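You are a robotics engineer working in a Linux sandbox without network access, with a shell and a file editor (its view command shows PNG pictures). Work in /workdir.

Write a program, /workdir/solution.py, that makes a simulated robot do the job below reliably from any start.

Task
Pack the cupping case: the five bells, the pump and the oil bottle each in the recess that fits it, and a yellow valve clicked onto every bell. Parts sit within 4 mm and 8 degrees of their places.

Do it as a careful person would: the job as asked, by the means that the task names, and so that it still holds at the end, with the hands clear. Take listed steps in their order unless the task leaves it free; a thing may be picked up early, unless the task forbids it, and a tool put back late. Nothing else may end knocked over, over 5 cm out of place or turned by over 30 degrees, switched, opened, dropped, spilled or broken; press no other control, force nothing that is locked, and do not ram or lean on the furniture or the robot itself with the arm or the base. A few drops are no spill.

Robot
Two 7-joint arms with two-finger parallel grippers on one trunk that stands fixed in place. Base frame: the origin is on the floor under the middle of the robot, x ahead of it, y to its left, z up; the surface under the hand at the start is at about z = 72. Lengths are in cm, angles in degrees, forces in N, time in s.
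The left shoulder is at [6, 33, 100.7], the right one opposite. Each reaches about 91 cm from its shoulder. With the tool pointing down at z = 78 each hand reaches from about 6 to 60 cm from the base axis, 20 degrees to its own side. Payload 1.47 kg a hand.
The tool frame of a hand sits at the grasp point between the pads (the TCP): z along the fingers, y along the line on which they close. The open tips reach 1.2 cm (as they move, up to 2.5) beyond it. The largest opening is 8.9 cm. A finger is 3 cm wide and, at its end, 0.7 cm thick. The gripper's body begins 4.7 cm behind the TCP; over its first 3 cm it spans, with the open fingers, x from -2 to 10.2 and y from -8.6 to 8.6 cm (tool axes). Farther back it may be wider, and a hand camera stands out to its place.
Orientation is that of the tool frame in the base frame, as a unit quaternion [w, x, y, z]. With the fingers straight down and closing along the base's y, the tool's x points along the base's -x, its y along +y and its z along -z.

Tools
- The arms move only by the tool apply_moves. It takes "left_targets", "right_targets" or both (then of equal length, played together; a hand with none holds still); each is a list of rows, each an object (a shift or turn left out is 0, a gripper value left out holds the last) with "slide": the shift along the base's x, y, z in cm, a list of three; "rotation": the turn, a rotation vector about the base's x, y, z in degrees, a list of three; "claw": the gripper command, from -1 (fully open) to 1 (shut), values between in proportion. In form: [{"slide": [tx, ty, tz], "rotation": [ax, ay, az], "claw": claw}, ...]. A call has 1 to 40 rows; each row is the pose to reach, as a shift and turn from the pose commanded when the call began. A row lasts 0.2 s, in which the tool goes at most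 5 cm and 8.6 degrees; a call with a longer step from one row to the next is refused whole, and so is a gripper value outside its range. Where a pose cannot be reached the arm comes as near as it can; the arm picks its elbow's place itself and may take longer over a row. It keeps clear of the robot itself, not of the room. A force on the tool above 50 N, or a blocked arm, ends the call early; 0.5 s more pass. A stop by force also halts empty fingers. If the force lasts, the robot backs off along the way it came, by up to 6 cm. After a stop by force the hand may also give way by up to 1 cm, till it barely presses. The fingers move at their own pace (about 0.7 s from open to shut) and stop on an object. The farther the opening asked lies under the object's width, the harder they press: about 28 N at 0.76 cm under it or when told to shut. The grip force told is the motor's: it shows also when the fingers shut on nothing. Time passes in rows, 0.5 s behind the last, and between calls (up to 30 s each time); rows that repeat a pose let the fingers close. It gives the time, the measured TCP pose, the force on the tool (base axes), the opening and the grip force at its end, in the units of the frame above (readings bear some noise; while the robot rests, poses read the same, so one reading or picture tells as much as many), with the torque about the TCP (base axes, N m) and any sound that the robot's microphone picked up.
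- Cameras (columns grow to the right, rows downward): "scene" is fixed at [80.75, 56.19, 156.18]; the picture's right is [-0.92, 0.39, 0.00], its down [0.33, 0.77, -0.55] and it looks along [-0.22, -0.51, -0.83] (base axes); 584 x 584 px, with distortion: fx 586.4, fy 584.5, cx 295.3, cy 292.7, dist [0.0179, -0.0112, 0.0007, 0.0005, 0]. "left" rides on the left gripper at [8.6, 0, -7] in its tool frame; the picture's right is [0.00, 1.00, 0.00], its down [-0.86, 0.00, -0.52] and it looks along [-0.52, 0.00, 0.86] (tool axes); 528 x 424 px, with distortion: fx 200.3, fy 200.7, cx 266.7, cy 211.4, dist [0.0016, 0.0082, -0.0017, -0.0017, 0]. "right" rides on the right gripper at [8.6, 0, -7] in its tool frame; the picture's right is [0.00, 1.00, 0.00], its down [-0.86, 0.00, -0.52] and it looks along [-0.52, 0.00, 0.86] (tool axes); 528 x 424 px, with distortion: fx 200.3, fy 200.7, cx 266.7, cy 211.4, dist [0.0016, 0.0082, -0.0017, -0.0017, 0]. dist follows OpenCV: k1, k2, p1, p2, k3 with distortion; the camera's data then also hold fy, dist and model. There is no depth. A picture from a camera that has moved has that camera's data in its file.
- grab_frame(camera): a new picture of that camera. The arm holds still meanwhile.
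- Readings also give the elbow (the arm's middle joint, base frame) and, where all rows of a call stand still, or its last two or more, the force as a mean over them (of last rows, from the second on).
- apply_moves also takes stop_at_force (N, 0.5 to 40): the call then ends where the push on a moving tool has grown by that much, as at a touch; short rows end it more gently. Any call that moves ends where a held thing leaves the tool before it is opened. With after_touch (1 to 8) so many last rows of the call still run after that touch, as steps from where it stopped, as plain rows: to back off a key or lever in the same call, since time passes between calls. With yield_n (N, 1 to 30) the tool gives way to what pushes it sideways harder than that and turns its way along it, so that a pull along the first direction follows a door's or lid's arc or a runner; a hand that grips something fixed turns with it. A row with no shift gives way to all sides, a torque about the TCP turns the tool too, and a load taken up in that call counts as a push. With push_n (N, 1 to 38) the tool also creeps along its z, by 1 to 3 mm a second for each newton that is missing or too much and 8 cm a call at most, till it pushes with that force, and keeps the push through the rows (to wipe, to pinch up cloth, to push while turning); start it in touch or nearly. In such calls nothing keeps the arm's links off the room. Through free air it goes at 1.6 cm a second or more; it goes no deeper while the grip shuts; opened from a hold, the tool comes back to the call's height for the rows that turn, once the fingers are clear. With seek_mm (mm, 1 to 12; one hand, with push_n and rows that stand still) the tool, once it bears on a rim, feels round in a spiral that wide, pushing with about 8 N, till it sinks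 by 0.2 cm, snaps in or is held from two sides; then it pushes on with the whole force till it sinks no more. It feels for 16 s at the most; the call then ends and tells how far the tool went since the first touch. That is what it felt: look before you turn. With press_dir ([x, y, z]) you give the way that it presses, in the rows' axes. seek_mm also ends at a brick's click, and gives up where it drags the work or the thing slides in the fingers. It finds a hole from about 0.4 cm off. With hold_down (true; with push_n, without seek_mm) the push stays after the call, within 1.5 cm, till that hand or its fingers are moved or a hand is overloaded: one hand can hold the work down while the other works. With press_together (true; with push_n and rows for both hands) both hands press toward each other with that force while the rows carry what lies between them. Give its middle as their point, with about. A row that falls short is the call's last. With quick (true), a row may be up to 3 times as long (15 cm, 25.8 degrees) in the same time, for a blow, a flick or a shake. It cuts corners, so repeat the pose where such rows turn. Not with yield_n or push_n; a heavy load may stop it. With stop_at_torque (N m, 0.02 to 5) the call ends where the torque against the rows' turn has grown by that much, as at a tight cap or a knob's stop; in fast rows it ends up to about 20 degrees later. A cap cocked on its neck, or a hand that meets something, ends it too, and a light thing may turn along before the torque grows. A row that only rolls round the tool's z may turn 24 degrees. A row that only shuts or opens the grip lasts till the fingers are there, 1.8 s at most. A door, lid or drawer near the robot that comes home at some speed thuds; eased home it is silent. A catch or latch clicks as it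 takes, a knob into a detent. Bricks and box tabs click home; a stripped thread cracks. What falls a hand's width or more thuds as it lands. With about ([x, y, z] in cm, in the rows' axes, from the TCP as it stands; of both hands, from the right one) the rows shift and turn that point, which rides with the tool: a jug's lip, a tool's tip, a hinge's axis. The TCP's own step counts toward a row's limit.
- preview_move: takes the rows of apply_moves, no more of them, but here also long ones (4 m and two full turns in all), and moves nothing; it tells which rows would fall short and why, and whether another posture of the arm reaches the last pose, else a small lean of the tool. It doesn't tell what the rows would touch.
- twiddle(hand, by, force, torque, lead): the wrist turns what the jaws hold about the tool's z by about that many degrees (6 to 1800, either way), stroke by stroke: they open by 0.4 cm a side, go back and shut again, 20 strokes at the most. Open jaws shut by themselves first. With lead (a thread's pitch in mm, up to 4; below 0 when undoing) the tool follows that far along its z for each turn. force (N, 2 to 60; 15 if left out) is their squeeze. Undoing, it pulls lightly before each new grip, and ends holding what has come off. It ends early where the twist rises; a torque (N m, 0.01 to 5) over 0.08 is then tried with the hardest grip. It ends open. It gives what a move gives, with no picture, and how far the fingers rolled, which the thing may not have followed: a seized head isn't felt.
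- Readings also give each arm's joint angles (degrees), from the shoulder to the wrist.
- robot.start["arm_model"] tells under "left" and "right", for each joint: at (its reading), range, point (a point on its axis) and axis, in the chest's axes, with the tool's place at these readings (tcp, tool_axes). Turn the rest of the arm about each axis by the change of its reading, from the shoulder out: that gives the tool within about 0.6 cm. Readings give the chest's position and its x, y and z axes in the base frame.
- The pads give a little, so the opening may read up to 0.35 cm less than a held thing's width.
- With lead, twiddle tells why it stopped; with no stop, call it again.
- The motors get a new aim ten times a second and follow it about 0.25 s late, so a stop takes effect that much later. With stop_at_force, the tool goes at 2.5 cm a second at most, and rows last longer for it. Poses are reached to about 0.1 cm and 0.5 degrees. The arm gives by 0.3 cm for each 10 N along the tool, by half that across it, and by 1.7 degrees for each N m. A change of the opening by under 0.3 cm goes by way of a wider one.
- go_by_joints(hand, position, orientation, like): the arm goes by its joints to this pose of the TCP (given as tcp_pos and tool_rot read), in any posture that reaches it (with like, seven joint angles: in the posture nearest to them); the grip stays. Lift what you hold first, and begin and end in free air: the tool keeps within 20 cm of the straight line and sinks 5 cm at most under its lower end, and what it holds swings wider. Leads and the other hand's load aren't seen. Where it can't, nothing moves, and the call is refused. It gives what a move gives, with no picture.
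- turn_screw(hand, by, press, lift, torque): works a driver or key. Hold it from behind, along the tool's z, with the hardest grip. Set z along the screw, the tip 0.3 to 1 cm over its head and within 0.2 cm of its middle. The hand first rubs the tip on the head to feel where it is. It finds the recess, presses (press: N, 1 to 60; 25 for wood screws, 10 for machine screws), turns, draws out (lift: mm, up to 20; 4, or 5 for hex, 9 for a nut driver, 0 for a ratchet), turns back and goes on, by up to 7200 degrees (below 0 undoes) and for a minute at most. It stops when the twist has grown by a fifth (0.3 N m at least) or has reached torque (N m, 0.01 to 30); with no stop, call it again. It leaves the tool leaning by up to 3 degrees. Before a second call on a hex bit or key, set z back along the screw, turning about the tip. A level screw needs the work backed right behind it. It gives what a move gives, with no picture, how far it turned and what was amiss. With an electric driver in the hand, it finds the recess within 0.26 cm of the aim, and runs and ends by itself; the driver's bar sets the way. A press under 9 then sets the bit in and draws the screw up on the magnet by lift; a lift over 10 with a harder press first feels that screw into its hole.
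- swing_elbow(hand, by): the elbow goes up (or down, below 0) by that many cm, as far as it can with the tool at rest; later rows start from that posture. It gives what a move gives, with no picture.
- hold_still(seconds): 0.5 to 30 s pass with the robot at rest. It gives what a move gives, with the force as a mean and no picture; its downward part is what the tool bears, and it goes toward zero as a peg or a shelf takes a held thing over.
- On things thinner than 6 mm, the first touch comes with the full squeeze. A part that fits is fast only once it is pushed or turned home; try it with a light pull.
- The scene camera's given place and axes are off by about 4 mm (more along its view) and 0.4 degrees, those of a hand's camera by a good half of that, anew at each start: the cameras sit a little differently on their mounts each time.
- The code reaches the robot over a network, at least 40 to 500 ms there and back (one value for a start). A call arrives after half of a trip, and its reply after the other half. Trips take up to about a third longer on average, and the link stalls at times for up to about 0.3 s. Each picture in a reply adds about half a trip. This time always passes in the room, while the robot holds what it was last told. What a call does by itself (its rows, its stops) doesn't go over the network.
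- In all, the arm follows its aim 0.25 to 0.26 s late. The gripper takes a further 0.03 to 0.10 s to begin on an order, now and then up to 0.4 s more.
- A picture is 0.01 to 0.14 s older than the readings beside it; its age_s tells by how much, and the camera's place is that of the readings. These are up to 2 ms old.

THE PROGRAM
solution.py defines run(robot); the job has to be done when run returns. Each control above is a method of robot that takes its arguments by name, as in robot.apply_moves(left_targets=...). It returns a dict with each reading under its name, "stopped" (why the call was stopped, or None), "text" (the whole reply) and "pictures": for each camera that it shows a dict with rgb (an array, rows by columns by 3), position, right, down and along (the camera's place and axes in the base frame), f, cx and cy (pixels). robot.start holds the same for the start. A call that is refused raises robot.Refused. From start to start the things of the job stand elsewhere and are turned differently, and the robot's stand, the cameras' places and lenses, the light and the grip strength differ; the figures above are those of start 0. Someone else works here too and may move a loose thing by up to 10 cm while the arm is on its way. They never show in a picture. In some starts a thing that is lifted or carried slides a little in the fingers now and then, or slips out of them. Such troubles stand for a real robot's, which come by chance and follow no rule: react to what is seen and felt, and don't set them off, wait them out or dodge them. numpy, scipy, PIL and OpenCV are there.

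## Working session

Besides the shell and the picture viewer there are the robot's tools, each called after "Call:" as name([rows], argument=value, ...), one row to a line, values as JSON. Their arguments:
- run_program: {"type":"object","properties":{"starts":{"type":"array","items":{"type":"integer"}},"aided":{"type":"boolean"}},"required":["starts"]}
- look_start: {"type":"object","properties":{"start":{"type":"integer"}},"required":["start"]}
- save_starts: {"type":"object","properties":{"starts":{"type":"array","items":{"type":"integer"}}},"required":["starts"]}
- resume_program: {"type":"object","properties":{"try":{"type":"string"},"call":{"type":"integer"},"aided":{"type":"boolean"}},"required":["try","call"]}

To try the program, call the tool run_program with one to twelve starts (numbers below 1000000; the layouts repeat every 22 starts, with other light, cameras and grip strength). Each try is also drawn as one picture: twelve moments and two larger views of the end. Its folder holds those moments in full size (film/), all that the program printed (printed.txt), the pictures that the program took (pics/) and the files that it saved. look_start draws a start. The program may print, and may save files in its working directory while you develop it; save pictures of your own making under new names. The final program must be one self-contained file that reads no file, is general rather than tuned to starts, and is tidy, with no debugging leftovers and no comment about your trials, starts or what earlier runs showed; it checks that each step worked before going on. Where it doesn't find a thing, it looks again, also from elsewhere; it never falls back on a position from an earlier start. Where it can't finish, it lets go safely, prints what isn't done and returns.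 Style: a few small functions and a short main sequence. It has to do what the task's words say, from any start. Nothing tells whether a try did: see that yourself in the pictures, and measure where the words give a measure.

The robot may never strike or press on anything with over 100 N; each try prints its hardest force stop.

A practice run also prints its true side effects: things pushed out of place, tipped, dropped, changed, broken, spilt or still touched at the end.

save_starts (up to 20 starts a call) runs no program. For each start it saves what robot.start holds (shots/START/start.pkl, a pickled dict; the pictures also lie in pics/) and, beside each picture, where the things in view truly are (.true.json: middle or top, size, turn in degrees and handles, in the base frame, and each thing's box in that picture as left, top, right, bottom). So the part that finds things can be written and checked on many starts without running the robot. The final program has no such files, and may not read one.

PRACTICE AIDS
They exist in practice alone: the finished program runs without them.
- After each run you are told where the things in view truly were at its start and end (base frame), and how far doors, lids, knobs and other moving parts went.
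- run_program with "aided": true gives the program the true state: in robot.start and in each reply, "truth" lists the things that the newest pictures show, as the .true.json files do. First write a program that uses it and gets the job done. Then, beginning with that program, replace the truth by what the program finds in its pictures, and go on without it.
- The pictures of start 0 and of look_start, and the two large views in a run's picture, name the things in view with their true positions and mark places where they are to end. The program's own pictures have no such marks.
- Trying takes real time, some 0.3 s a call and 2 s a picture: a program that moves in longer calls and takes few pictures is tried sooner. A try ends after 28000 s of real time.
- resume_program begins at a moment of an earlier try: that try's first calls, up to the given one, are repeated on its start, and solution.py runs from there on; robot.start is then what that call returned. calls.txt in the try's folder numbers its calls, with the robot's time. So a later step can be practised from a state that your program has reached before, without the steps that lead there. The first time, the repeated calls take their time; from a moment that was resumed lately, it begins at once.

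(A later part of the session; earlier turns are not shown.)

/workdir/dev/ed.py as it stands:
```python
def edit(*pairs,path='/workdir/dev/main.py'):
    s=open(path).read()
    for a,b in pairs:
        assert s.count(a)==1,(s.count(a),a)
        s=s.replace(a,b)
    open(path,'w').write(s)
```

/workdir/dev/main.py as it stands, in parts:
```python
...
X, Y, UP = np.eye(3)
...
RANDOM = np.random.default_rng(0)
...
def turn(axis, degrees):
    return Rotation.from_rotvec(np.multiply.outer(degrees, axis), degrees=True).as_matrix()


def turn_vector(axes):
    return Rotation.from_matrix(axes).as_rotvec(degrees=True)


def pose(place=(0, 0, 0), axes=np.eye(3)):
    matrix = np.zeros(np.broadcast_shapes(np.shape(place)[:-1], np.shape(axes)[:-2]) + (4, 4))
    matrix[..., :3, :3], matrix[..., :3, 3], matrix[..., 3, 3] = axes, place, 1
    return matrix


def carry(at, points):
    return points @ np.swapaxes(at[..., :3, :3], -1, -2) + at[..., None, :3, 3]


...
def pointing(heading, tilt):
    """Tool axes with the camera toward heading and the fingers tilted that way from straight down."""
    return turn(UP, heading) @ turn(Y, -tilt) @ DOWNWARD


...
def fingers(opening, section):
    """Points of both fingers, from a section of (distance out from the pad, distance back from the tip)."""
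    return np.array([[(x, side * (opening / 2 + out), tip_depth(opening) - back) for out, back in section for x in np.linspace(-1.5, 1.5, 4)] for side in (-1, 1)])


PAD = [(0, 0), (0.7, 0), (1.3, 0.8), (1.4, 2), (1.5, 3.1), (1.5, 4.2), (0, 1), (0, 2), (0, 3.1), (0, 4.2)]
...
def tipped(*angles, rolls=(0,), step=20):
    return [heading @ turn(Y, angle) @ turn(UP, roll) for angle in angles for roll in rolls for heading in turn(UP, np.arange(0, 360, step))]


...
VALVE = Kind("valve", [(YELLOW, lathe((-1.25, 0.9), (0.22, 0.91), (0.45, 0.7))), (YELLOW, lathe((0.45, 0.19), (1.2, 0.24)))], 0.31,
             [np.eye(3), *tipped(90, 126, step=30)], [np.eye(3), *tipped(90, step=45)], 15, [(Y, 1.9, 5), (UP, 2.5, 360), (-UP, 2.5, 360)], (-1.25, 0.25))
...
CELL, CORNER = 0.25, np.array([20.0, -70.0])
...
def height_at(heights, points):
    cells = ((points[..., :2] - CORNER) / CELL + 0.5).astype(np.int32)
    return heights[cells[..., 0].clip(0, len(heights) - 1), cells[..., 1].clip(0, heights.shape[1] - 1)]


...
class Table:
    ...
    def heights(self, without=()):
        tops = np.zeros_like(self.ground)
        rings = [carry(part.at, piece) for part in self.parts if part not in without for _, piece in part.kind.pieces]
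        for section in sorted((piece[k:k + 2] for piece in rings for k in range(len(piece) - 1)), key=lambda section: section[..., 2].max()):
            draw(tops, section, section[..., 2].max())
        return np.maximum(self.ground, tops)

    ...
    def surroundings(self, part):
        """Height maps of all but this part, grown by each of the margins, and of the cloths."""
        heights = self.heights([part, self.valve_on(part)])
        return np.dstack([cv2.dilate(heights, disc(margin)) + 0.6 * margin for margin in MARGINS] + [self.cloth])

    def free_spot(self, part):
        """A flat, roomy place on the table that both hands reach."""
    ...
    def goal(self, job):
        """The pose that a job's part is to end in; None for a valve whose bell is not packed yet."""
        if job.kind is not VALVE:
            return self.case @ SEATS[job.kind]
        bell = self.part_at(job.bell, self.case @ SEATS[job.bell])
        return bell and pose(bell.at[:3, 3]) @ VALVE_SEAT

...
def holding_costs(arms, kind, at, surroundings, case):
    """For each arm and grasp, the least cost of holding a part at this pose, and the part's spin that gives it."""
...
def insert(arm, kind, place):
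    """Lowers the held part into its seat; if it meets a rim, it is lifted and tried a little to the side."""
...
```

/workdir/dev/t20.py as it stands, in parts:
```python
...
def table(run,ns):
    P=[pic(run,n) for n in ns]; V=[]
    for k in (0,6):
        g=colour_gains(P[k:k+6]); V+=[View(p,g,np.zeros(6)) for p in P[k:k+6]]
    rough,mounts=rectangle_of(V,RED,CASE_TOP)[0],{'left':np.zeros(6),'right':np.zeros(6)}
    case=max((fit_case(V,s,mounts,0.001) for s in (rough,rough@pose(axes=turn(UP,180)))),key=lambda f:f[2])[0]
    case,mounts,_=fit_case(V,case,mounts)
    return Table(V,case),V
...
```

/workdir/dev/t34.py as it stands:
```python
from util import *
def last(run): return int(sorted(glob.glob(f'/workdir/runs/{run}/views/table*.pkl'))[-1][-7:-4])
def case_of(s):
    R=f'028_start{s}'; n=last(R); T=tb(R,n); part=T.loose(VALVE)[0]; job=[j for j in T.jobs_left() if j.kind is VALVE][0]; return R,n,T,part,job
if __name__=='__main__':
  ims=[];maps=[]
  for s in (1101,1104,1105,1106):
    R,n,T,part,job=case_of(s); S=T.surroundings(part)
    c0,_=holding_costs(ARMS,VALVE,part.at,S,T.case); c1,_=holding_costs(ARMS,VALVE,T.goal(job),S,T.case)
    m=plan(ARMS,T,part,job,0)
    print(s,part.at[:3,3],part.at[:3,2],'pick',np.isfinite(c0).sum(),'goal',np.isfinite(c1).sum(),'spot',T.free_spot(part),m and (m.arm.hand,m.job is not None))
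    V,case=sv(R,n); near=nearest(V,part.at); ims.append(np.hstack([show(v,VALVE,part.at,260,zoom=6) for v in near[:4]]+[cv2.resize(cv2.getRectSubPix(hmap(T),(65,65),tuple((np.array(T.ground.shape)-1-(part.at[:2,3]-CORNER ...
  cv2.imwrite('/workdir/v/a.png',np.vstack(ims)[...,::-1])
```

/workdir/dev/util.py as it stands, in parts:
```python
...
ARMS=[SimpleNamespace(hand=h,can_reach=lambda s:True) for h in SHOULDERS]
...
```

```bash
cd /workdir/dev; cat > t35.py <<'E'
from t34 import *
for s in (1101,1106):
    R,n,T,part,job=case_of(s); kind=VALVE
    print(s,'case',T.case[:3,3],turn_vector(T.case[:3,:3]),'part',part.at[:3,3],part.at[:3,2],job.name,T.goal(job)[:3,3])
    S=T.surroundings(part); spot=T.free_spot(part); print('spot',spot)
    poses=[part.at,T.goal(job)]+[pose(spot - (kind.points @ axes[2]).min() * UP, axes) for axes in kind.stops]
    costs=[holding_costs(ARMS,kind,at,S,T.case)[0] for at in poses]
    for k,c in enumerate(costs):
        print(k,poses[k][:3,2],[ (np.flatnonzero(np.isfinite(c[a]).any(1))*5).tolist() for a in (0,1)] if k<3 else np.isfinite(c).sum())
    steps = np.array([[(one + other).min() + 3 for other in costs] for one in costs]); print(steps)
E
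python t35.py; grep -n "PLAN\|PRINT\|SURVEY" ../runs/028_start1101/log.txt | tail -60 | cut -c1-200
```

```text
1101 case [67.56 11.03 75.45] [-0.    0.    0.01] part [49.45 -8.52 73.8 ] [-0.12 -0.8  -0.59] valve onto the 5.8 cm bell [71.68 19.91 80.67]
spot [42.25  0.   72.  ]
0 [-0.12 -0.8  -0.59] [[0, 5, 10, 15, 20, 25, 30, 35, 40, 45, 50, 55, 60, 65, 70, 75, 80, 85, 90, 95, 100, 105, 110, 270, 275, 280, 285, 290, 295, 300, 305, 310, 315, 320, 325, 330, 335, 340, 345, 350, 355], [0, 5, 10, 15, 20, 25, 30, 35, 40, 45, 50, 55, 60, 65, 70, 75, 80, 85, 90, 95, 100, 105, 110, 115, 120, 270, 275, 280, 285, 290, 295, 300, 305, 310, 315, 320, 325, 330, 335, 340, 345, 350, 355]]
1 [0. 0. 1.] [[140, 145, 150, 155, 160, 165, 170, 175, 180, 185, 190, 195, 200, 205, 210, 215, 220, 225, 230, 235, 240, 245, 250], [210, 215, 220, 225, 230, 235, 240, 245]]
2 [0. 0. 1.] [[140, 145, 150, 155, 160, 165, 170, 175, 180, 185, 190, 195, 200, 205, 210, 215, 220, 225, 230, 235, 240, 245], [140, 145, 150, 155, 160, 165, 170, 175, 180, 185, 190, 195, 200, 205, 210, 215, 220, 225, 230, 235, 240, 245]]
3 [1. 0. 0.] 616
4 [0.71 0.71 0.  ] 461
5 [0. 1. 0.] 660
6 [-0.71  0.71  0.  ] 466
7 [-1.  0.  0.] 628
8 [-0.71 -0.71  0.  ] 463
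9 [-0. -1.  0.] 660
10 [ 0.71 -0.71  0.  ] 464
[[5.15  inf  inf 7.22 7.64 7.34 6.66 6.26 6.15 6.3  6.73]
 [ inf 5.96 5.96  inf  inf  inf  inf  inf  inf  inf  inf]
 [ inf 5.96 5.93  inf  inf  inf  inf  inf  inf  inf  inf]
 [7.22  inf  inf 5.81 5.68 5.84 6.29 6.99 6.29 5.84 5.68]
 [7.64  inf  inf 5.68 5.56 5.72 6.15 6.27 6.67 6.25 6.09]
 [7.34  inf  inf 5.84 5.72 5.87 5.71 5.83 6.23 6.92 6.25]
 [6.66  inf  inf 6.29 6.15 5.71 5.55 5.68 6.08 6.23 6.67]
 [6.26  inf  inf 6.99 6.27 5.83 5.68 5.8  5.68 5.83 6.27]
 [6.15  inf  inf 6.29 6.67 6.23 6.08 5.68 5.55 5.71 6.15]
 [6.3   inf  inf 5.84 6.25 6.92 6.23 5.83 5.71 5.87 5.72]
 [6.73  inf  inf 5.68 6.09 6.25 6.67 6.27 6.15 5.72 5.56]]
1106 case [67.53 -4.   75.45] [-0.   -0.   -0.01] part [ 61.1  -35.61  72.9 ] [-0.1  -0.99 -0.  ] valve onto the 5.8 cm bell [71.73  4.85 80.71]
spot [42.25  0.   72.  ]
0 [-0.1  -0.99 -0.  ] [[], [55, 60, 65, 70, 75, 80, 85, 90, 95, 100, 105, 110, 115, 120, 125, 130, 135, 140, 145, 150, 155, 230, 235, 240, 245, 250, 255, 260, 265, 270, 275, 280, 285, 290, 295, 300, 305, 310, 315, 320, 325]]
1 [0. 0. 1.] [[140, 145, 150, 155, 160, 165, 170, 175, 180, 185, 190, 195, 200, 205, 210, 215, 220, 225, 230, 235, 240, 245, 250], [140, 145, 150, 155, 160, 165, 190, 195, 200, 205, 210, 215, 220, 225, 230, 235, 240, 245, 250]]
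2 [0. 0. 1.] [[140, 145, 150, 155, 160, 165, 170, 175, 180, 185, 190, 195, 200, 205, 210, 215, 220, 225, 230, 235, 240, 245], [140, 145, 150, 155, 160, 165, 170, 175, 180, 185, 190, 195, 200, 205, 210, 215, 220, 225, 230, 235, 240, 245]]
3 [1. 0. 0.] 610
4 [0.71 0.71 0.  ] 464
5 [0. 1. 0.] 660
6 [-0.71  0.71  0.  ] 463
7 [-1.  0.  0.] 624
8 [-0.71 -0.71  0.  ] 466
9 [-0. -1.  0.] 660
10 [ 0.71 -0.71  0.  ] 461
[[12.83   inf   inf 10.06  9.94 10.1  10.55 10.84 10.72 10.87 10.48]
 [  inf  6.09  6.03   inf 15.86 15.18   inf 15.38 15.56 16.95   inf]
 [  inf  6.03  5.93   inf   inf   inf   inf   inf   inf   inf   inf]
 [10.06   inf   inf  5.81  5.68  5.84  6.29  6.99  6.29  5.84  5.68]
 [ 9.94 15.86   inf  5.68  5.56  5.72  6.15  6.27  6.67  6.25  6.09]
 [10.1  15.18   inf  5.84  5.72  5.87  5.71  5.83  6.23  6.92  6.25]
 [10.55   inf   inf  6.29  6.15  5.71  5.55  5.68  6.08  6.23  6.67]
 [10.84 15.38   inf  6.99  6.27  5.83  5.68  5.8   5.68  5.83  6.27]
 [10.72 15.56   inf  6.29  6.67  6.23  6.08  5.68  5.55  5.71  6.15]
 [10.87 16.95   inf  5.84  6.25  6.92  6.23  5.83  5.71  5.87  5.72]
 [10.48   inf   inf  5.68  6.09  6.25  6.67  6.27  6.15  5.72  5.56]]
34:SURVEY case [67.48 11.07 75.45] [-0.    0.    0.02] [array([0.03, 0.21, 0.04, 0.08, 0.28, 0.25]), array([0.03, 0.03, 0.23, 0.  , 0.13, 0.08])] real 95
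48:PLAN 5.8 cm bell [ 64.17 -15.43  76.08] t0  left w 5.7 [ 64.1 -15.3 77.1] ti  24 ro  0 tw -18 re 58 -> [ 71.5  20.0 78.3] ti  25 ro  0 tw  -3 re 48 5.8 cm bell into its recess
59:PRINT CHAOS drop 5.8 cm bell [ 64.27 -14.31  85.73]
65:PRINT Looking again: dropped.
95:SURVEY case [67.47 11.06 75.45] [-0.   -0.   -0.01] [array([0.02, 0.24, 0.06, 0.11, 0.36, 0.27]), array([-0.  ,  0.04,  0.23, -0.01,  0.2 ,  0.1 ])] real 230
109:PLAN 5.8 cm bell [75.56 -7.74 75.6 ] t137  right w 5.7 [ 76.1  -7.5 78.4] ti  32 ro -2 tw  14 re 54 -> [ 39.3 -20.8 77.3] ti  31 ro 10 tw -73 re 30 STAGE
136:PLAN 5.8 cm bell [ 38.73 -20.14  74.6 ] t136  left w 5.7 [ 38.6 -20.0 76.3] ti  70 ro  0 tw  17 re 36 -> [ 37.1 -21.4 75.8] ti -38 ro -6 tw -85 re 55 STAGE
148:PRINT CHAOS drop 5.8 cm bell [ 39.24 -19.7   85.  ]
154:PRINT Looking again: dropped.
185:SURVEY case [67.48 11.05 75.45] [-0. -0.  0.] [array([0.05, 0.23, 0.03, 0.13, 0.28, 0.21]), array([0.03, 0.06, 0.23, 0.03, 0.14, 0.09])] real 513
199:PLAN 5.1 cm bell [83.18 34.05 75.64] t11  left w 5.0 [ 83.0  34.0 76.8] ti  29 ro  0 tw   0 re 57 -> [ 71.8  10.7 78.4] ti  40 ro  0 tw   3 re 46 5.1 cm bell into its recess
216:PRINT CHAOS drop 5.1 cm bell [71.93 10.76 80.42]
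258:PRINT Looking again: the 5.1 cm bell slipped out of the fingers.
290:SURVEY case [67.52 11.04 75.45] [-0.   -0.    0.04] [array([0.03, 0.24, 0.04, 0.14, 0.28, 0.24]), array([0.03, 0.03, 0.22, 0.  , 0.15, 0.05])] real 787
304:PLAN 4.4 cm bell [73.94 46.63 74.05] t94  left w 4.300000000000001 [ 73.3  47.5 75.4] ti -34 ro 10 tw  96 re 56 -> [ 70.9   2.0 78.3] ti  60 ro  0 tw  10 re 44 4.4 cm bell into its recess
336:PLAN 3.7 cm bell [ 53.47 -12.    76.19] t1  left w 3.6 [ 53.7 -12.2 77.4] ti  21 ro  0 tw  -3 re 49 -> [ 64.8  20.8 78.5] ti  20 ro  0 tw  -3 re 44 3.7 cm bell into its recess
365:PLAN 3.0 cm bell [42.15 -5.06 73.44] t91  left w 2.9 [ 41.5  -5.1 75.1] ti -21 ro  0 tw-129 re 39 -> [ 63.7  14.4 77.9] ti  70 ro  0 tw   2 re 33 3.0 cm bell into its recess
397:PLAN pump [41.7  27.29 73.74] t6  left w 2.5 [ 42.6  27.7 75.9] ti   5 ro  2 tw  25 re 26 -> [ 60.3   9.3 78.1] ti   0 ro  0 tw -66 re 51 pump into its recess
436:PLAN oil bottle [41.76  2.18 73.3 ] t90  right w 2.1 [ 40.4   2.1 74.9] ti  60 ro  0 tw -42 re 31 -> [ 65.7  -0.6 78.7] ti -29 ro  0 tw-118 re 55 oil bottle into its recess
467:PLAN valve [50.19  6.33 74.15] t0  left w 1.9 [ 50.3   6.2 76.1] ti  14 ro  0 tw   1 re 37 -> [ 72.5  10.5 82.6] ti  15 ro  0 tw   3 re 56 valve onto the 5.1 cm bell
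495:PLAN valve [61.56 -6.65 74.15] t0  left w 1.9 [ 61.6  -6.6 76.1] ti  20 ro  0 tw -54 re 56 -> [ 72.2   1.6 82.6] ti  19 ro  0 tw  -4 re 57 valve onto the 4.4 cm bell
523:PLAN valve [41.73 14.63 73.25] t0  left w 1.9 [ 42.2  14.3 74.9] ti   4 ro  0 tw  -5 re 31 -> [ 65.1  21.1 82.3] ti   4 ro  0 tw  26 re 51 valve onto the 3.7 cm bell
551:PLAN valve [44.45 19.85 72.9 ] t90  right w 1.9 [ 43.4  19.8 74.7] ti  60 ro  0 tw -50 re 48 -> [ 65.2  12.2 81.8] ti -29 ro  0 tw-127 re 60 valve onto the 3.0 cm bell
586:PLAN 5.8 cm bell [ 42.83 -18.37  74.59] t135  right w 5.7 [ 42.4 -18.7 75.9] ti   9 ro  0 tw  18 re 27 -> [ 42.2   1.2 75.9] ti   9 ro  0 tw  46 re 39 STAGE
610:PLAN 5.8 cm bell [40.55  2.39 74.6 ] t136  right w 5.7 [ 40.1   1.6 75.9] ti  13 ro  1 tw  17 re 35 -> [ 42.2   0.8 75.9] ti  14 ro  0 tw  47 re 37 STAGE
614:PLAN 5.8 cm bell [40.63  2.3  74.62] t137  right w 5.7 [ 40.0   1.6 75.9] ti  13 ro  1 tw   8 re 35 -> [ 42.2   0.8 75.9] ti  14 ro  0 tw  47 re 37 STAGE
638:PLAN 5.8 cm bell [42.49  1.83 74.6 ] t136  right w 5.7 [ 42.5   2.2 76.4] ti -40 ro  0 tw  50 re 54 -> [ 40.5   1.8 76.0] ti  67 ro  0 tw -45 re 32 STAGE
663:PLAN 5.8 cm bell [39.61  1.82 75.19] t1  left w 5.7 [ 39.8   1.7 76.2] ti  15 ro  0 tw   1 re 31 -> [ 71.8  19.8 78.3] ti  15 ro  0 tw  -3 re 53 5.8 cm bell into its recess
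717:SURVEY case [67.54 11.02 75.45] [-0.   -0.   -0.04] [array([0.08, 0.23, 0.03, 0.11, 0.22, 0.2 ]), array([ 0.06,  0.  ,  0.25, -0.06,  0.08,  0.15])] real 1792
731:PLAN valve [49.72 -7.93 73.8 ] t126  NONE
759:SURVEY case [67.56 11.03 75.45] [-0.   -0.    0.01] [array([0.  , 0.28, 0.07, 0.23, 0.39, 0.23]), array([ 0.06, -0.02,  0.23, -0.1 ,  0.12,  0.08])] real 1914
773:PLAN valve [49.38 -8.51 73.8 ] t126  NONE
800:SURVEY case [67.54 11.04 75.45] [-0.   -0.    0.03] [array([-0.01,  0.25,  0.05,  0.15,  0.36,  0.21]), array([0.04, 0.03, 0.24, 0.01, 0.13, 0.05])] real 2028
822:PLAN valve [49.77 -7.92 73.8 ] t126  NONE
849:SURVEY case [67.55 11.02 75.45] [-0.    0.   -0.04] [array([0.02, 0.24, 0.05, 0.11, 0.33, 0.24]), array([ 0.05,  0.01,  0.23, -0.03,  0.09,  0.08])] real 2182
863:PLAN valve [49.77 -7.94 73.8 ] t126  NONE
890:SURVEY case [67.53 11.04 75.45] [-0.    0.    0.01] [array([0.  , 0.23, 0.05, 0.03, 0.34, 0.17]), array([ 0.01,  0.02,  0.25, -0.03,  0.14,  0.06])] real 2318
904:PLAN valve [49.75 -7.93 73.8 ] t126  NONE
931:SURVEY case [67.56 11.03 75.45] [-0.    0.    0.02] [array([0.03, 0.24, 0.04, 0.14, 0.29, 0.22]), array([ 0.07, -0.01,  0.24, -0.04,  0.12,  0.08])] real 2452
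945:PLAN valve [49.79 -7.9  73.8 ] t126  NONE
973:SURVEY case [67.54 11.06 75.45] [-0.   -0.    0.03] [array([-0.01,  0.26,  0.08,  0.11,  0.38,  0.23]), array([ 0.04,  0.02,  0.22, -0.02,  0.08,  0.05])] real 2586
987:PLAN valve [49.73 -7.95 73.8 ] t126  NONE
1017:SURVEY case [67.52 11.03 75.45] [ 0.   -0.   -0.02] [array([0.05, 0.24, 0.07, 0.09, 0.31, 0.23]), array([0.03, 0.05, 0.23, 0.01, 0.09, 0.05])] real 2718
1031:PLAN valve [49.74 -7.95 73.8 ] t126  NONE
1058:SURVEY case [67.56 11.04 75.45] [-0.   -0.   -0.02] [array([-0.  ,  0.19,  0.02,  0.05,  0.34,  0.24]), array([ 0.05,  0.02,  0.25, -0.  ,  0.12,  0.11])] real 2815
1072:PLAN valve [49.73 -7.96 73.8 ] t126  NONE
1100:SURVEY case [67.55 11.   75.45] [-0. -0. -0.] [array([0.07, 0.21, 0.03, 0.08, 0.28, 0.24]), array([ 0.11,  0.  ,  0.25, -0.05,  0.03,  0.08])] real 2911
1114:PLAN valve [49.76 -7.84 73.8 ] t126  NONE
1142:SURVEY case [67.56 11.03 75.45] [-0.    0.    0.01] [array([0.03, 0.24, 0.05, 0.12, 0.3 , 0.23]), array([ 0.04,  0.  ,  0.24, -0.04,  0.13,  0.09])] real 3003
1156:PRINT Not done: valve onto the 5.8 cm bell
```

```bash
cd /workdir/dev; python t34.py; grep -h "Looking again" ../runs/02[234]_*/printed.txt | sort | uniq -c | sort -rn
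```

```text
1101 [49.45 -8.52 73.8 ] [-0.12 -0.8  -0.59] pick 1319 goal 234 spot [42.25  0.   72.  ] None
1104 [63.1  -1.66 76.5 ] [ 0.39 -0.92 -0.01] pick 0 goal 300 spot [42.25  0.   72.  ] None
1105 [69.46 -9.41 73.8 ] [ 0.79  0.16 -0.59] pick 0 goal 1359 spot [42.25  0.   72.  ] None
1106 [ 61.1  -35.61  72.9 ] [-0.1  -0.99 -0.  ] pick 231 goal 302 spot [42.25  0.   72.  ] ('right', False)
      6 Looking again: the 5.8 cm bell is not where it was.
      6 Looking again: no loose 5.8 cm bell is in sight.
      5 Looking again: the 5.8 cm bell does not go in.
      4 Looking again: the fingers did not close on the valve.
      3 Looking again: the 4.4 cm bell is not where it was.
      1 Looking again: the valve is not where it was.
      1 Looking again: the valve does not lie in the hand as it should.
      1 Looking again: the oil bottle does not go in.
      1 Looking again: the 5.8 cm bell is not in its place.
      1 Looking again: the 5.1 cm bell slipped out of the fingers.
      1 Looking again: the 3.7 cm bell does not go in.
      1 Looking again: the 3.0 cm bell slipped out of the fingers.
      1 Looking again: stopped in row 2 (left hand): the held thing left the tool; the commanded pose is now the measured one.
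      1 Looking again: stopped in row 16 (left hand): the held thing left the tool; the commanded pose is now the measured one.
      1 Looking again: stopped in row 14 (left hand): the held thing left the tool; the commanded pose is now the measured one.
      1 Looking again: stopped in row 11 (left hand): the held thing left the tool; the commanded pose is now the measured one.
      1 Looking again: stopped in row 10 (left hand): the held thing left the tool; the commanded pose is now the measured one.
      1 Looking again: stopped in row 1 (left hand): the held thing left the tool; the commanded pose is now the measured one.
      1 Looking again: something is in the way to the pump.
```

View /workdir/v/a.png

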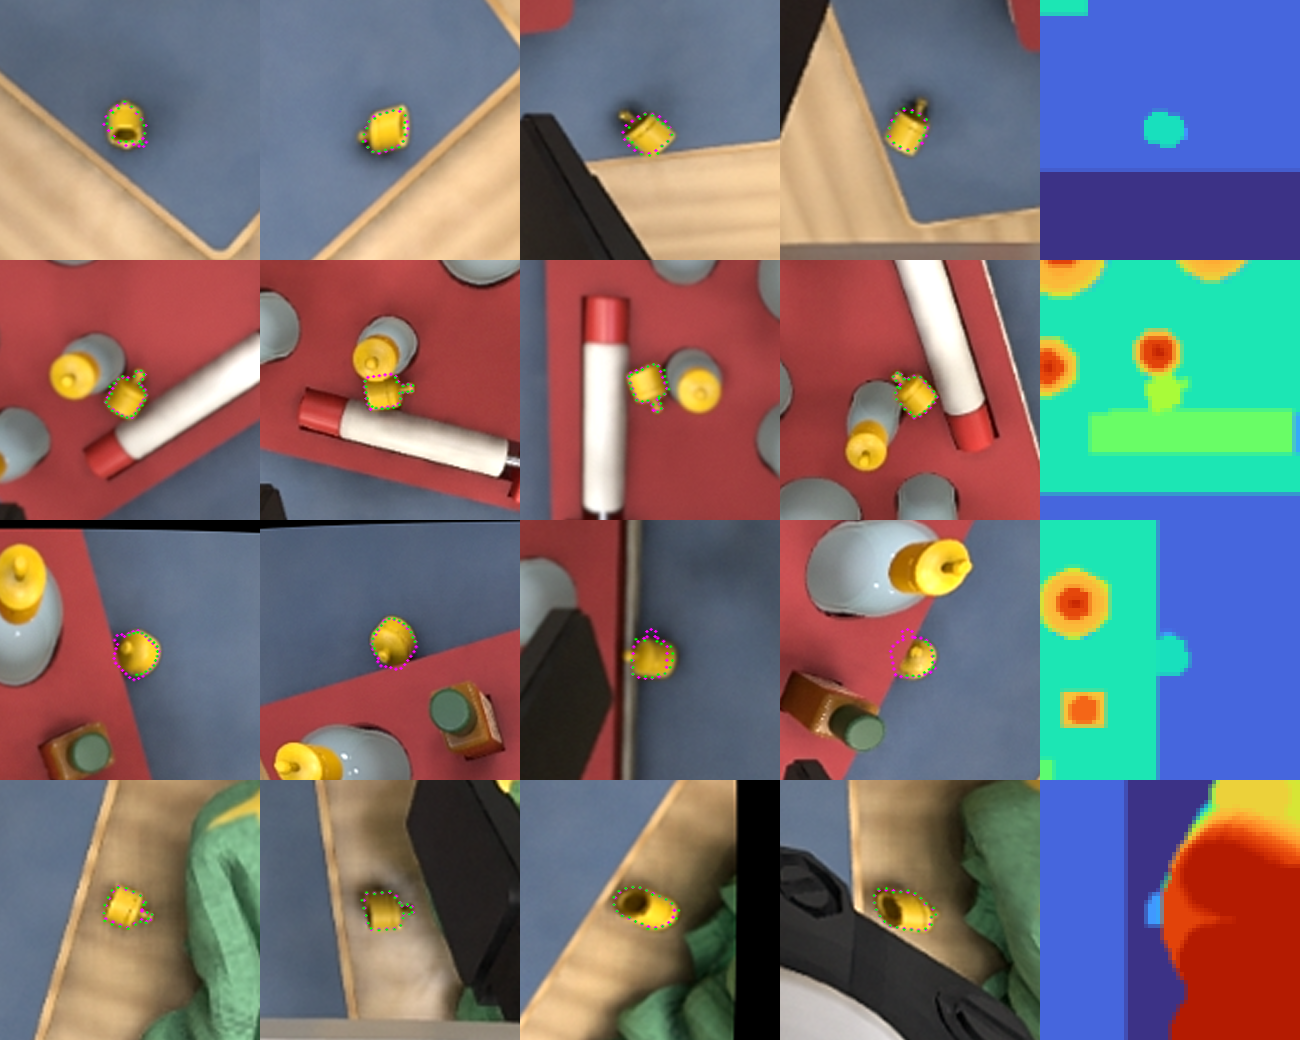

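```bash
cd /workdir/dev; cat ed.py; cat > t36.py <<'E'
from t34 import *
R,n,T,part,job=case_of(1101); kind=VALVE
S=T.surroundings(part); spot=T.free_spot(part)
def costs_of(axes): return holding_costs(ARMS,kind,pose(spot - (kind.points @ axes[2]).min() * UP, axes),S,T.case)[0]
ly=[costs_of(a) for a in tipped(90,step=45)]; st=[costs_of(a) for a in tipped(126,step=45)]; up=costs_of(np.eye(3))
for L in (10,15,20,25,30,35):
    c=[costs_of(a) for a in tipped(L,step=45)]
    print(L,'from lying',np.array([min((l+k).min() for k in c) for l in ly]),'from stem',np.array([min((l+k).min() for k in c) for l in st]),'to up',min((k+up).min() for k in c))
E
python t36.py; cat p2.py
```

```text
def edit(*pairs,path='/workdir/dev/main.py'):
    s=open(path).read()
    for a,b in pairs:
        assert s.count(a)==1,(s.count(a),a)
        s=s.replace(a,b)
    open(path,'w').write(s)
10 from lying [inf inf inf inf inf inf inf inf] from stem [inf inf inf inf inf inf inf inf] to up 2.7542997269190996
15 from lying [6.7  6.77 6.92 7.35 7.21 7.16 6.73 6.58] from stem [inf inf inf inf inf inf inf inf] to up 2.699616960571574
20 from lying [5.4  5.46 5.62 6.05 5.97 5.86 5.43 5.28] from stem [inf inf inf inf inf inf inf inf] to up 2.691805699999377
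25 from lying [4.63 4.61 4.76 5.2  5.6  5.1  4.66 4.51] from stem [inf inf inf inf inf inf inf inf] to up 2.707433789905875
30 from lying [4.24 4.11 4.27 4.7  5.16 4.7  4.27 4.11] from stem [inf inf inf inf inf inf inf inf] to up 2.816525560166914
35 from lying [3.88 3.76 3.91 4.35 5.03 4.35 3.91 3.76] from stem [inf inf inf inf inf inf inf inf] to up 2.9573795062761716
# planner on shuffled layouts
from t20 import *
import os
F='/workdir/dev/pool.pkl'
if not os.path.exists(F):
    P=[]
    for d in sorted(glob.glob('/workdir/runs/02[23]_*')):
        run=os.path.basename(d); T,V=table(run,next(surveys(run))); P.append((T.case,T.ground,T.cloth,[(p.kind.name,p.at) for p in T.parts])); print(run,len(T.parts),flush=True)
    pickle.dump(P,open(F,'wb')); sys.exit()
P=pickle.load(open(F,'rb'))
grp=lambda n:'bell' if 'bell' in n else n
pool={}
for case,_,_,parts in P:
    for n,at in parts: pool.setdefault(grp(n),[]).append((at[0,3],at[1,3]-case[1,3],lean(at)))
def layout(seed):
    R=np.random.default_rng(seed); case,ground,cloth,_=P[R.integers(len(P))]
    T=Table.__new__(Table); T.case,T.ground,T.cloth=case,ground,cloth; T.floor=cv2.erode(ground,disc(.25)); T.parts=[]
    for kind in [PUMP,*BELLS.values(),BOTTLE]+[VALVE]*5:
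        g=pool[grp(kind.name)]; H=cv2.dilate(T.heights(),disc(1.0))
        while True:
            x,y,l=g[R.integers(len(g))]; l=90 if kind is PUMP else 0 if l<45 else (126 if l>110 else 90) if kind is VALVE else 91 if kind is not BOTTLE else 90
            axes=turn(UP,R.uniform(0,360))@turn(Y,l)@turn(UP,90 if kind is PUMP else R.choice([0,90]))
            at=pose([min(91,x+R.normal(0,1.5)),y+case[1,3]+R.normal(0,2),0],axes); pts=carry(at,kind.points)
            pts=np.r_[pts,(pts+at[:3,3])/2,pts*.75+at[:3,3]*.25]; h=height_at(H,pts); g0=height_at(ground,pts)
            if h.max()<73 and np.ptp(g0)==0 and height_at(cloth,at[:3,3])==0: break
        p=Part.__new__(Part); p.kind,p.at,p.views,p.score=kind,raised(at,g0[0]-pts[:,2].min()),[],1; T.parts.append(p)
    return T
def solve(T):
    def go(part,job):
        for k in range(4):
            m=plan(ARMS,T,part,job,0)
            if not m: return False
            part.at=T.goal(job) if m.job else m.end
            if m.job or not job: return True
    for rnd in range(3):
        left=T.jobs_left()
        if left and left[0].kind in BELLS.values():
            for p in T.stranded(): go(p,None)
        for job in left:
            if T.goal(job) is None: continue
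            for part in sorted(T.loose(job.kind),key=lambda p:-p.at[2,2]):
                if go(part,job): break
        if len(T.jobs_left()) in(0,len(left)): break
    return rnd,['%s%s l%.0f h%.0f'%(p.kind.name,p.at[:3,3].round(1),lean(p.at),np.degrees(np.arctan2(p.at[1,2],p.at[0,2]))) for p in T.parts if p.at[2,3]<77 and p.kind is not PUMP or (p.kind is PUMP and not T.is_done(JOBS[5]))]
if __name__=='__main__':
    for seed in range(int(sys.argv[1]),int(sys.argv[2]),2):
        T=layout(seed); print(seed,T.case[:2,3].round(0),*solve(T),flush=True)
```

```bash
cd /workdir/dev; cp main.py main_029a.py; python - <<'E'
from ed import edit
edit(
("[np.eye(3), *tipped(90, 126, step=30)], [np.eye(3), *tipped(90, step=45)], 15,","[np.eye(3), *tipped(90, 126, step=30)], [np.eye(3), *tipped(90, 25, step=45)], 15,"),
('''# Moving a part
''','''def strokes(table, part, count=40000):
    """Random strokes of the shut fingers that push a part along level ground: the tool's stations, and how much each stroke gains."""
    points, middle = carry(part.at, part.kind.points), part.at[:3, 3]
    floor = height_at(table.floor, points).min()
    room = ndimage.distance_transform_edt(abs(np.maximum(table.heights([part]), table.cloth) - floor) < 0.2) * CELL
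    course, length, heading, tilt, roll, aside, above = RANDOM.uniform([0, 2, 0, -35, -25, -0.7, 0.4], [360, 5, 360, 45, 25, 0.7, 1.4], (count, 7)).T
    ways, axes = turn(UP, course) @ X, pointing(heading, tilt) @ turn(X, roll)
    pushes = np.linspace(0, length, 4).T[..., None] * ways[:, None]
    rooms = height_at(room, middle + pushes).clip(0, 4)
    gains = rooms[:, -1] - rooms[:, 0] + 0.1 * length - 0.2 * np.linalg.norm(middle + pushes[:, -1] - table.free_spot(part), axis=1) - 2 * above - abs(aside)
    tips = carry(pose(axes=axes), fingers(0, PAD).reshape(-1, 3))
    tips[..., 2] += (floor + above - tips[..., 2].min(1))[:, None]
    ...


# Moving a part
'''))
E
cp main_029a.py main.py; python - <<'E'
import sys; sys.path.insert(0,'/workdir/dev')
from ed import edit
edit(("[np.eye(3), *tipped(90, 126, step=30)], [np.eye(3), *tipped(90, step=45)], 15,","[np.eye(3), *tipped(90, 126, step=30)], [np.eye(3), *tipped(90, 25, step=45)], 15,"))
E
time python t34.py; grep -n "tip_depth\|closed\|shut" ../runs/*/printed.txt 2>/dev/null | head -3; ls ../v | head -50
```

```text
1101 [49.45 -8.52 73.8 ] [-0.12 -0.8  -0.59] pick 1319 goal 234 spot [42.25  0.   72.  ] ('right', False)
1104 [63.1  -1.66 76.5 ] [ 0.39 -0.92 -0.01] pick 0 goal 300 spot [42.25  0.   72.  ] None
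1105 [69.46 -9.41 73.8 ] [ 0.79  0.16 -0.59] pick 0 goal 1359 spot [42.25  0.   72.  ] None
1106 [ 61.1  -35.61  72.9 ] [-0.1  -0.99 -0.  ] pick 231 goal 302 spot [42.25  0.   72.  ] ('right', False)
../runs/013_start11/printed.txt:3:shut [65.16  2.94 81.04] [2.1, 0.8, 3.6] [0.05, -0.03, 0.0] False []
../runs/013_start11/printed.txt:6:shut [65.42  3.03 80.81] [0.4, 0.5, 1.3] [0.02, -0.01, -0.01] False []
a.png
ends.png
m1.png
m2.png
s1.png
seq.png
seq1.png
stops.png
real	2m38.213s
user	2m36.515s
sys	0m0.411s
```

```bash
cd /workdir/dev; diff main_029a.py main.py; diff ../solution.py main_v22.py && echo solution=v22; ps aux --sort=-%cpu | head -5
```

```text
190c190
<              [np.eye(3), *tipped(90, 126, step=30)], [np.eye(3), *tipped(90, step=45)], 15, [(Y, 1.9, 5), (UP, 2.5, 360), (-UP, 2.5, 360)], (-1.25, 0.25))
---
>              [np.eye(3), *tipped(90, 126, step=30)], [np.eye(3), *tipped(90, 25, step=45)], 15, [(Y, 1.9, 5), (UP, 2.5, 360), (-UP, 2.5, 360)], (-1.25, 0.25))
solution=v22
USER       PID %CPU %MEM    VSZ   RSS TTY      STAT START   TIME COMMAND
root         1  0.4  0.3  65808 13516 ?        S<Ll 12:20   2:09 /process_api --firecracker-init --addr 0.0.0.0:2024 --max-ws-buffer-size 32768 --block-local-connections --log-vsock-port 5002 --control-vsock-port 5001 --listen-vsock-port 2024 --tcp-readiness-only --auth-required
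root      5503  0.3  0.0      0     0 ?        I    19:35   0:22 [kdamond.0]
root      5889  0.0  0.0      0     0 ?        I    20:46   0:00 [kworker/0:1-virtio_vsock]
```

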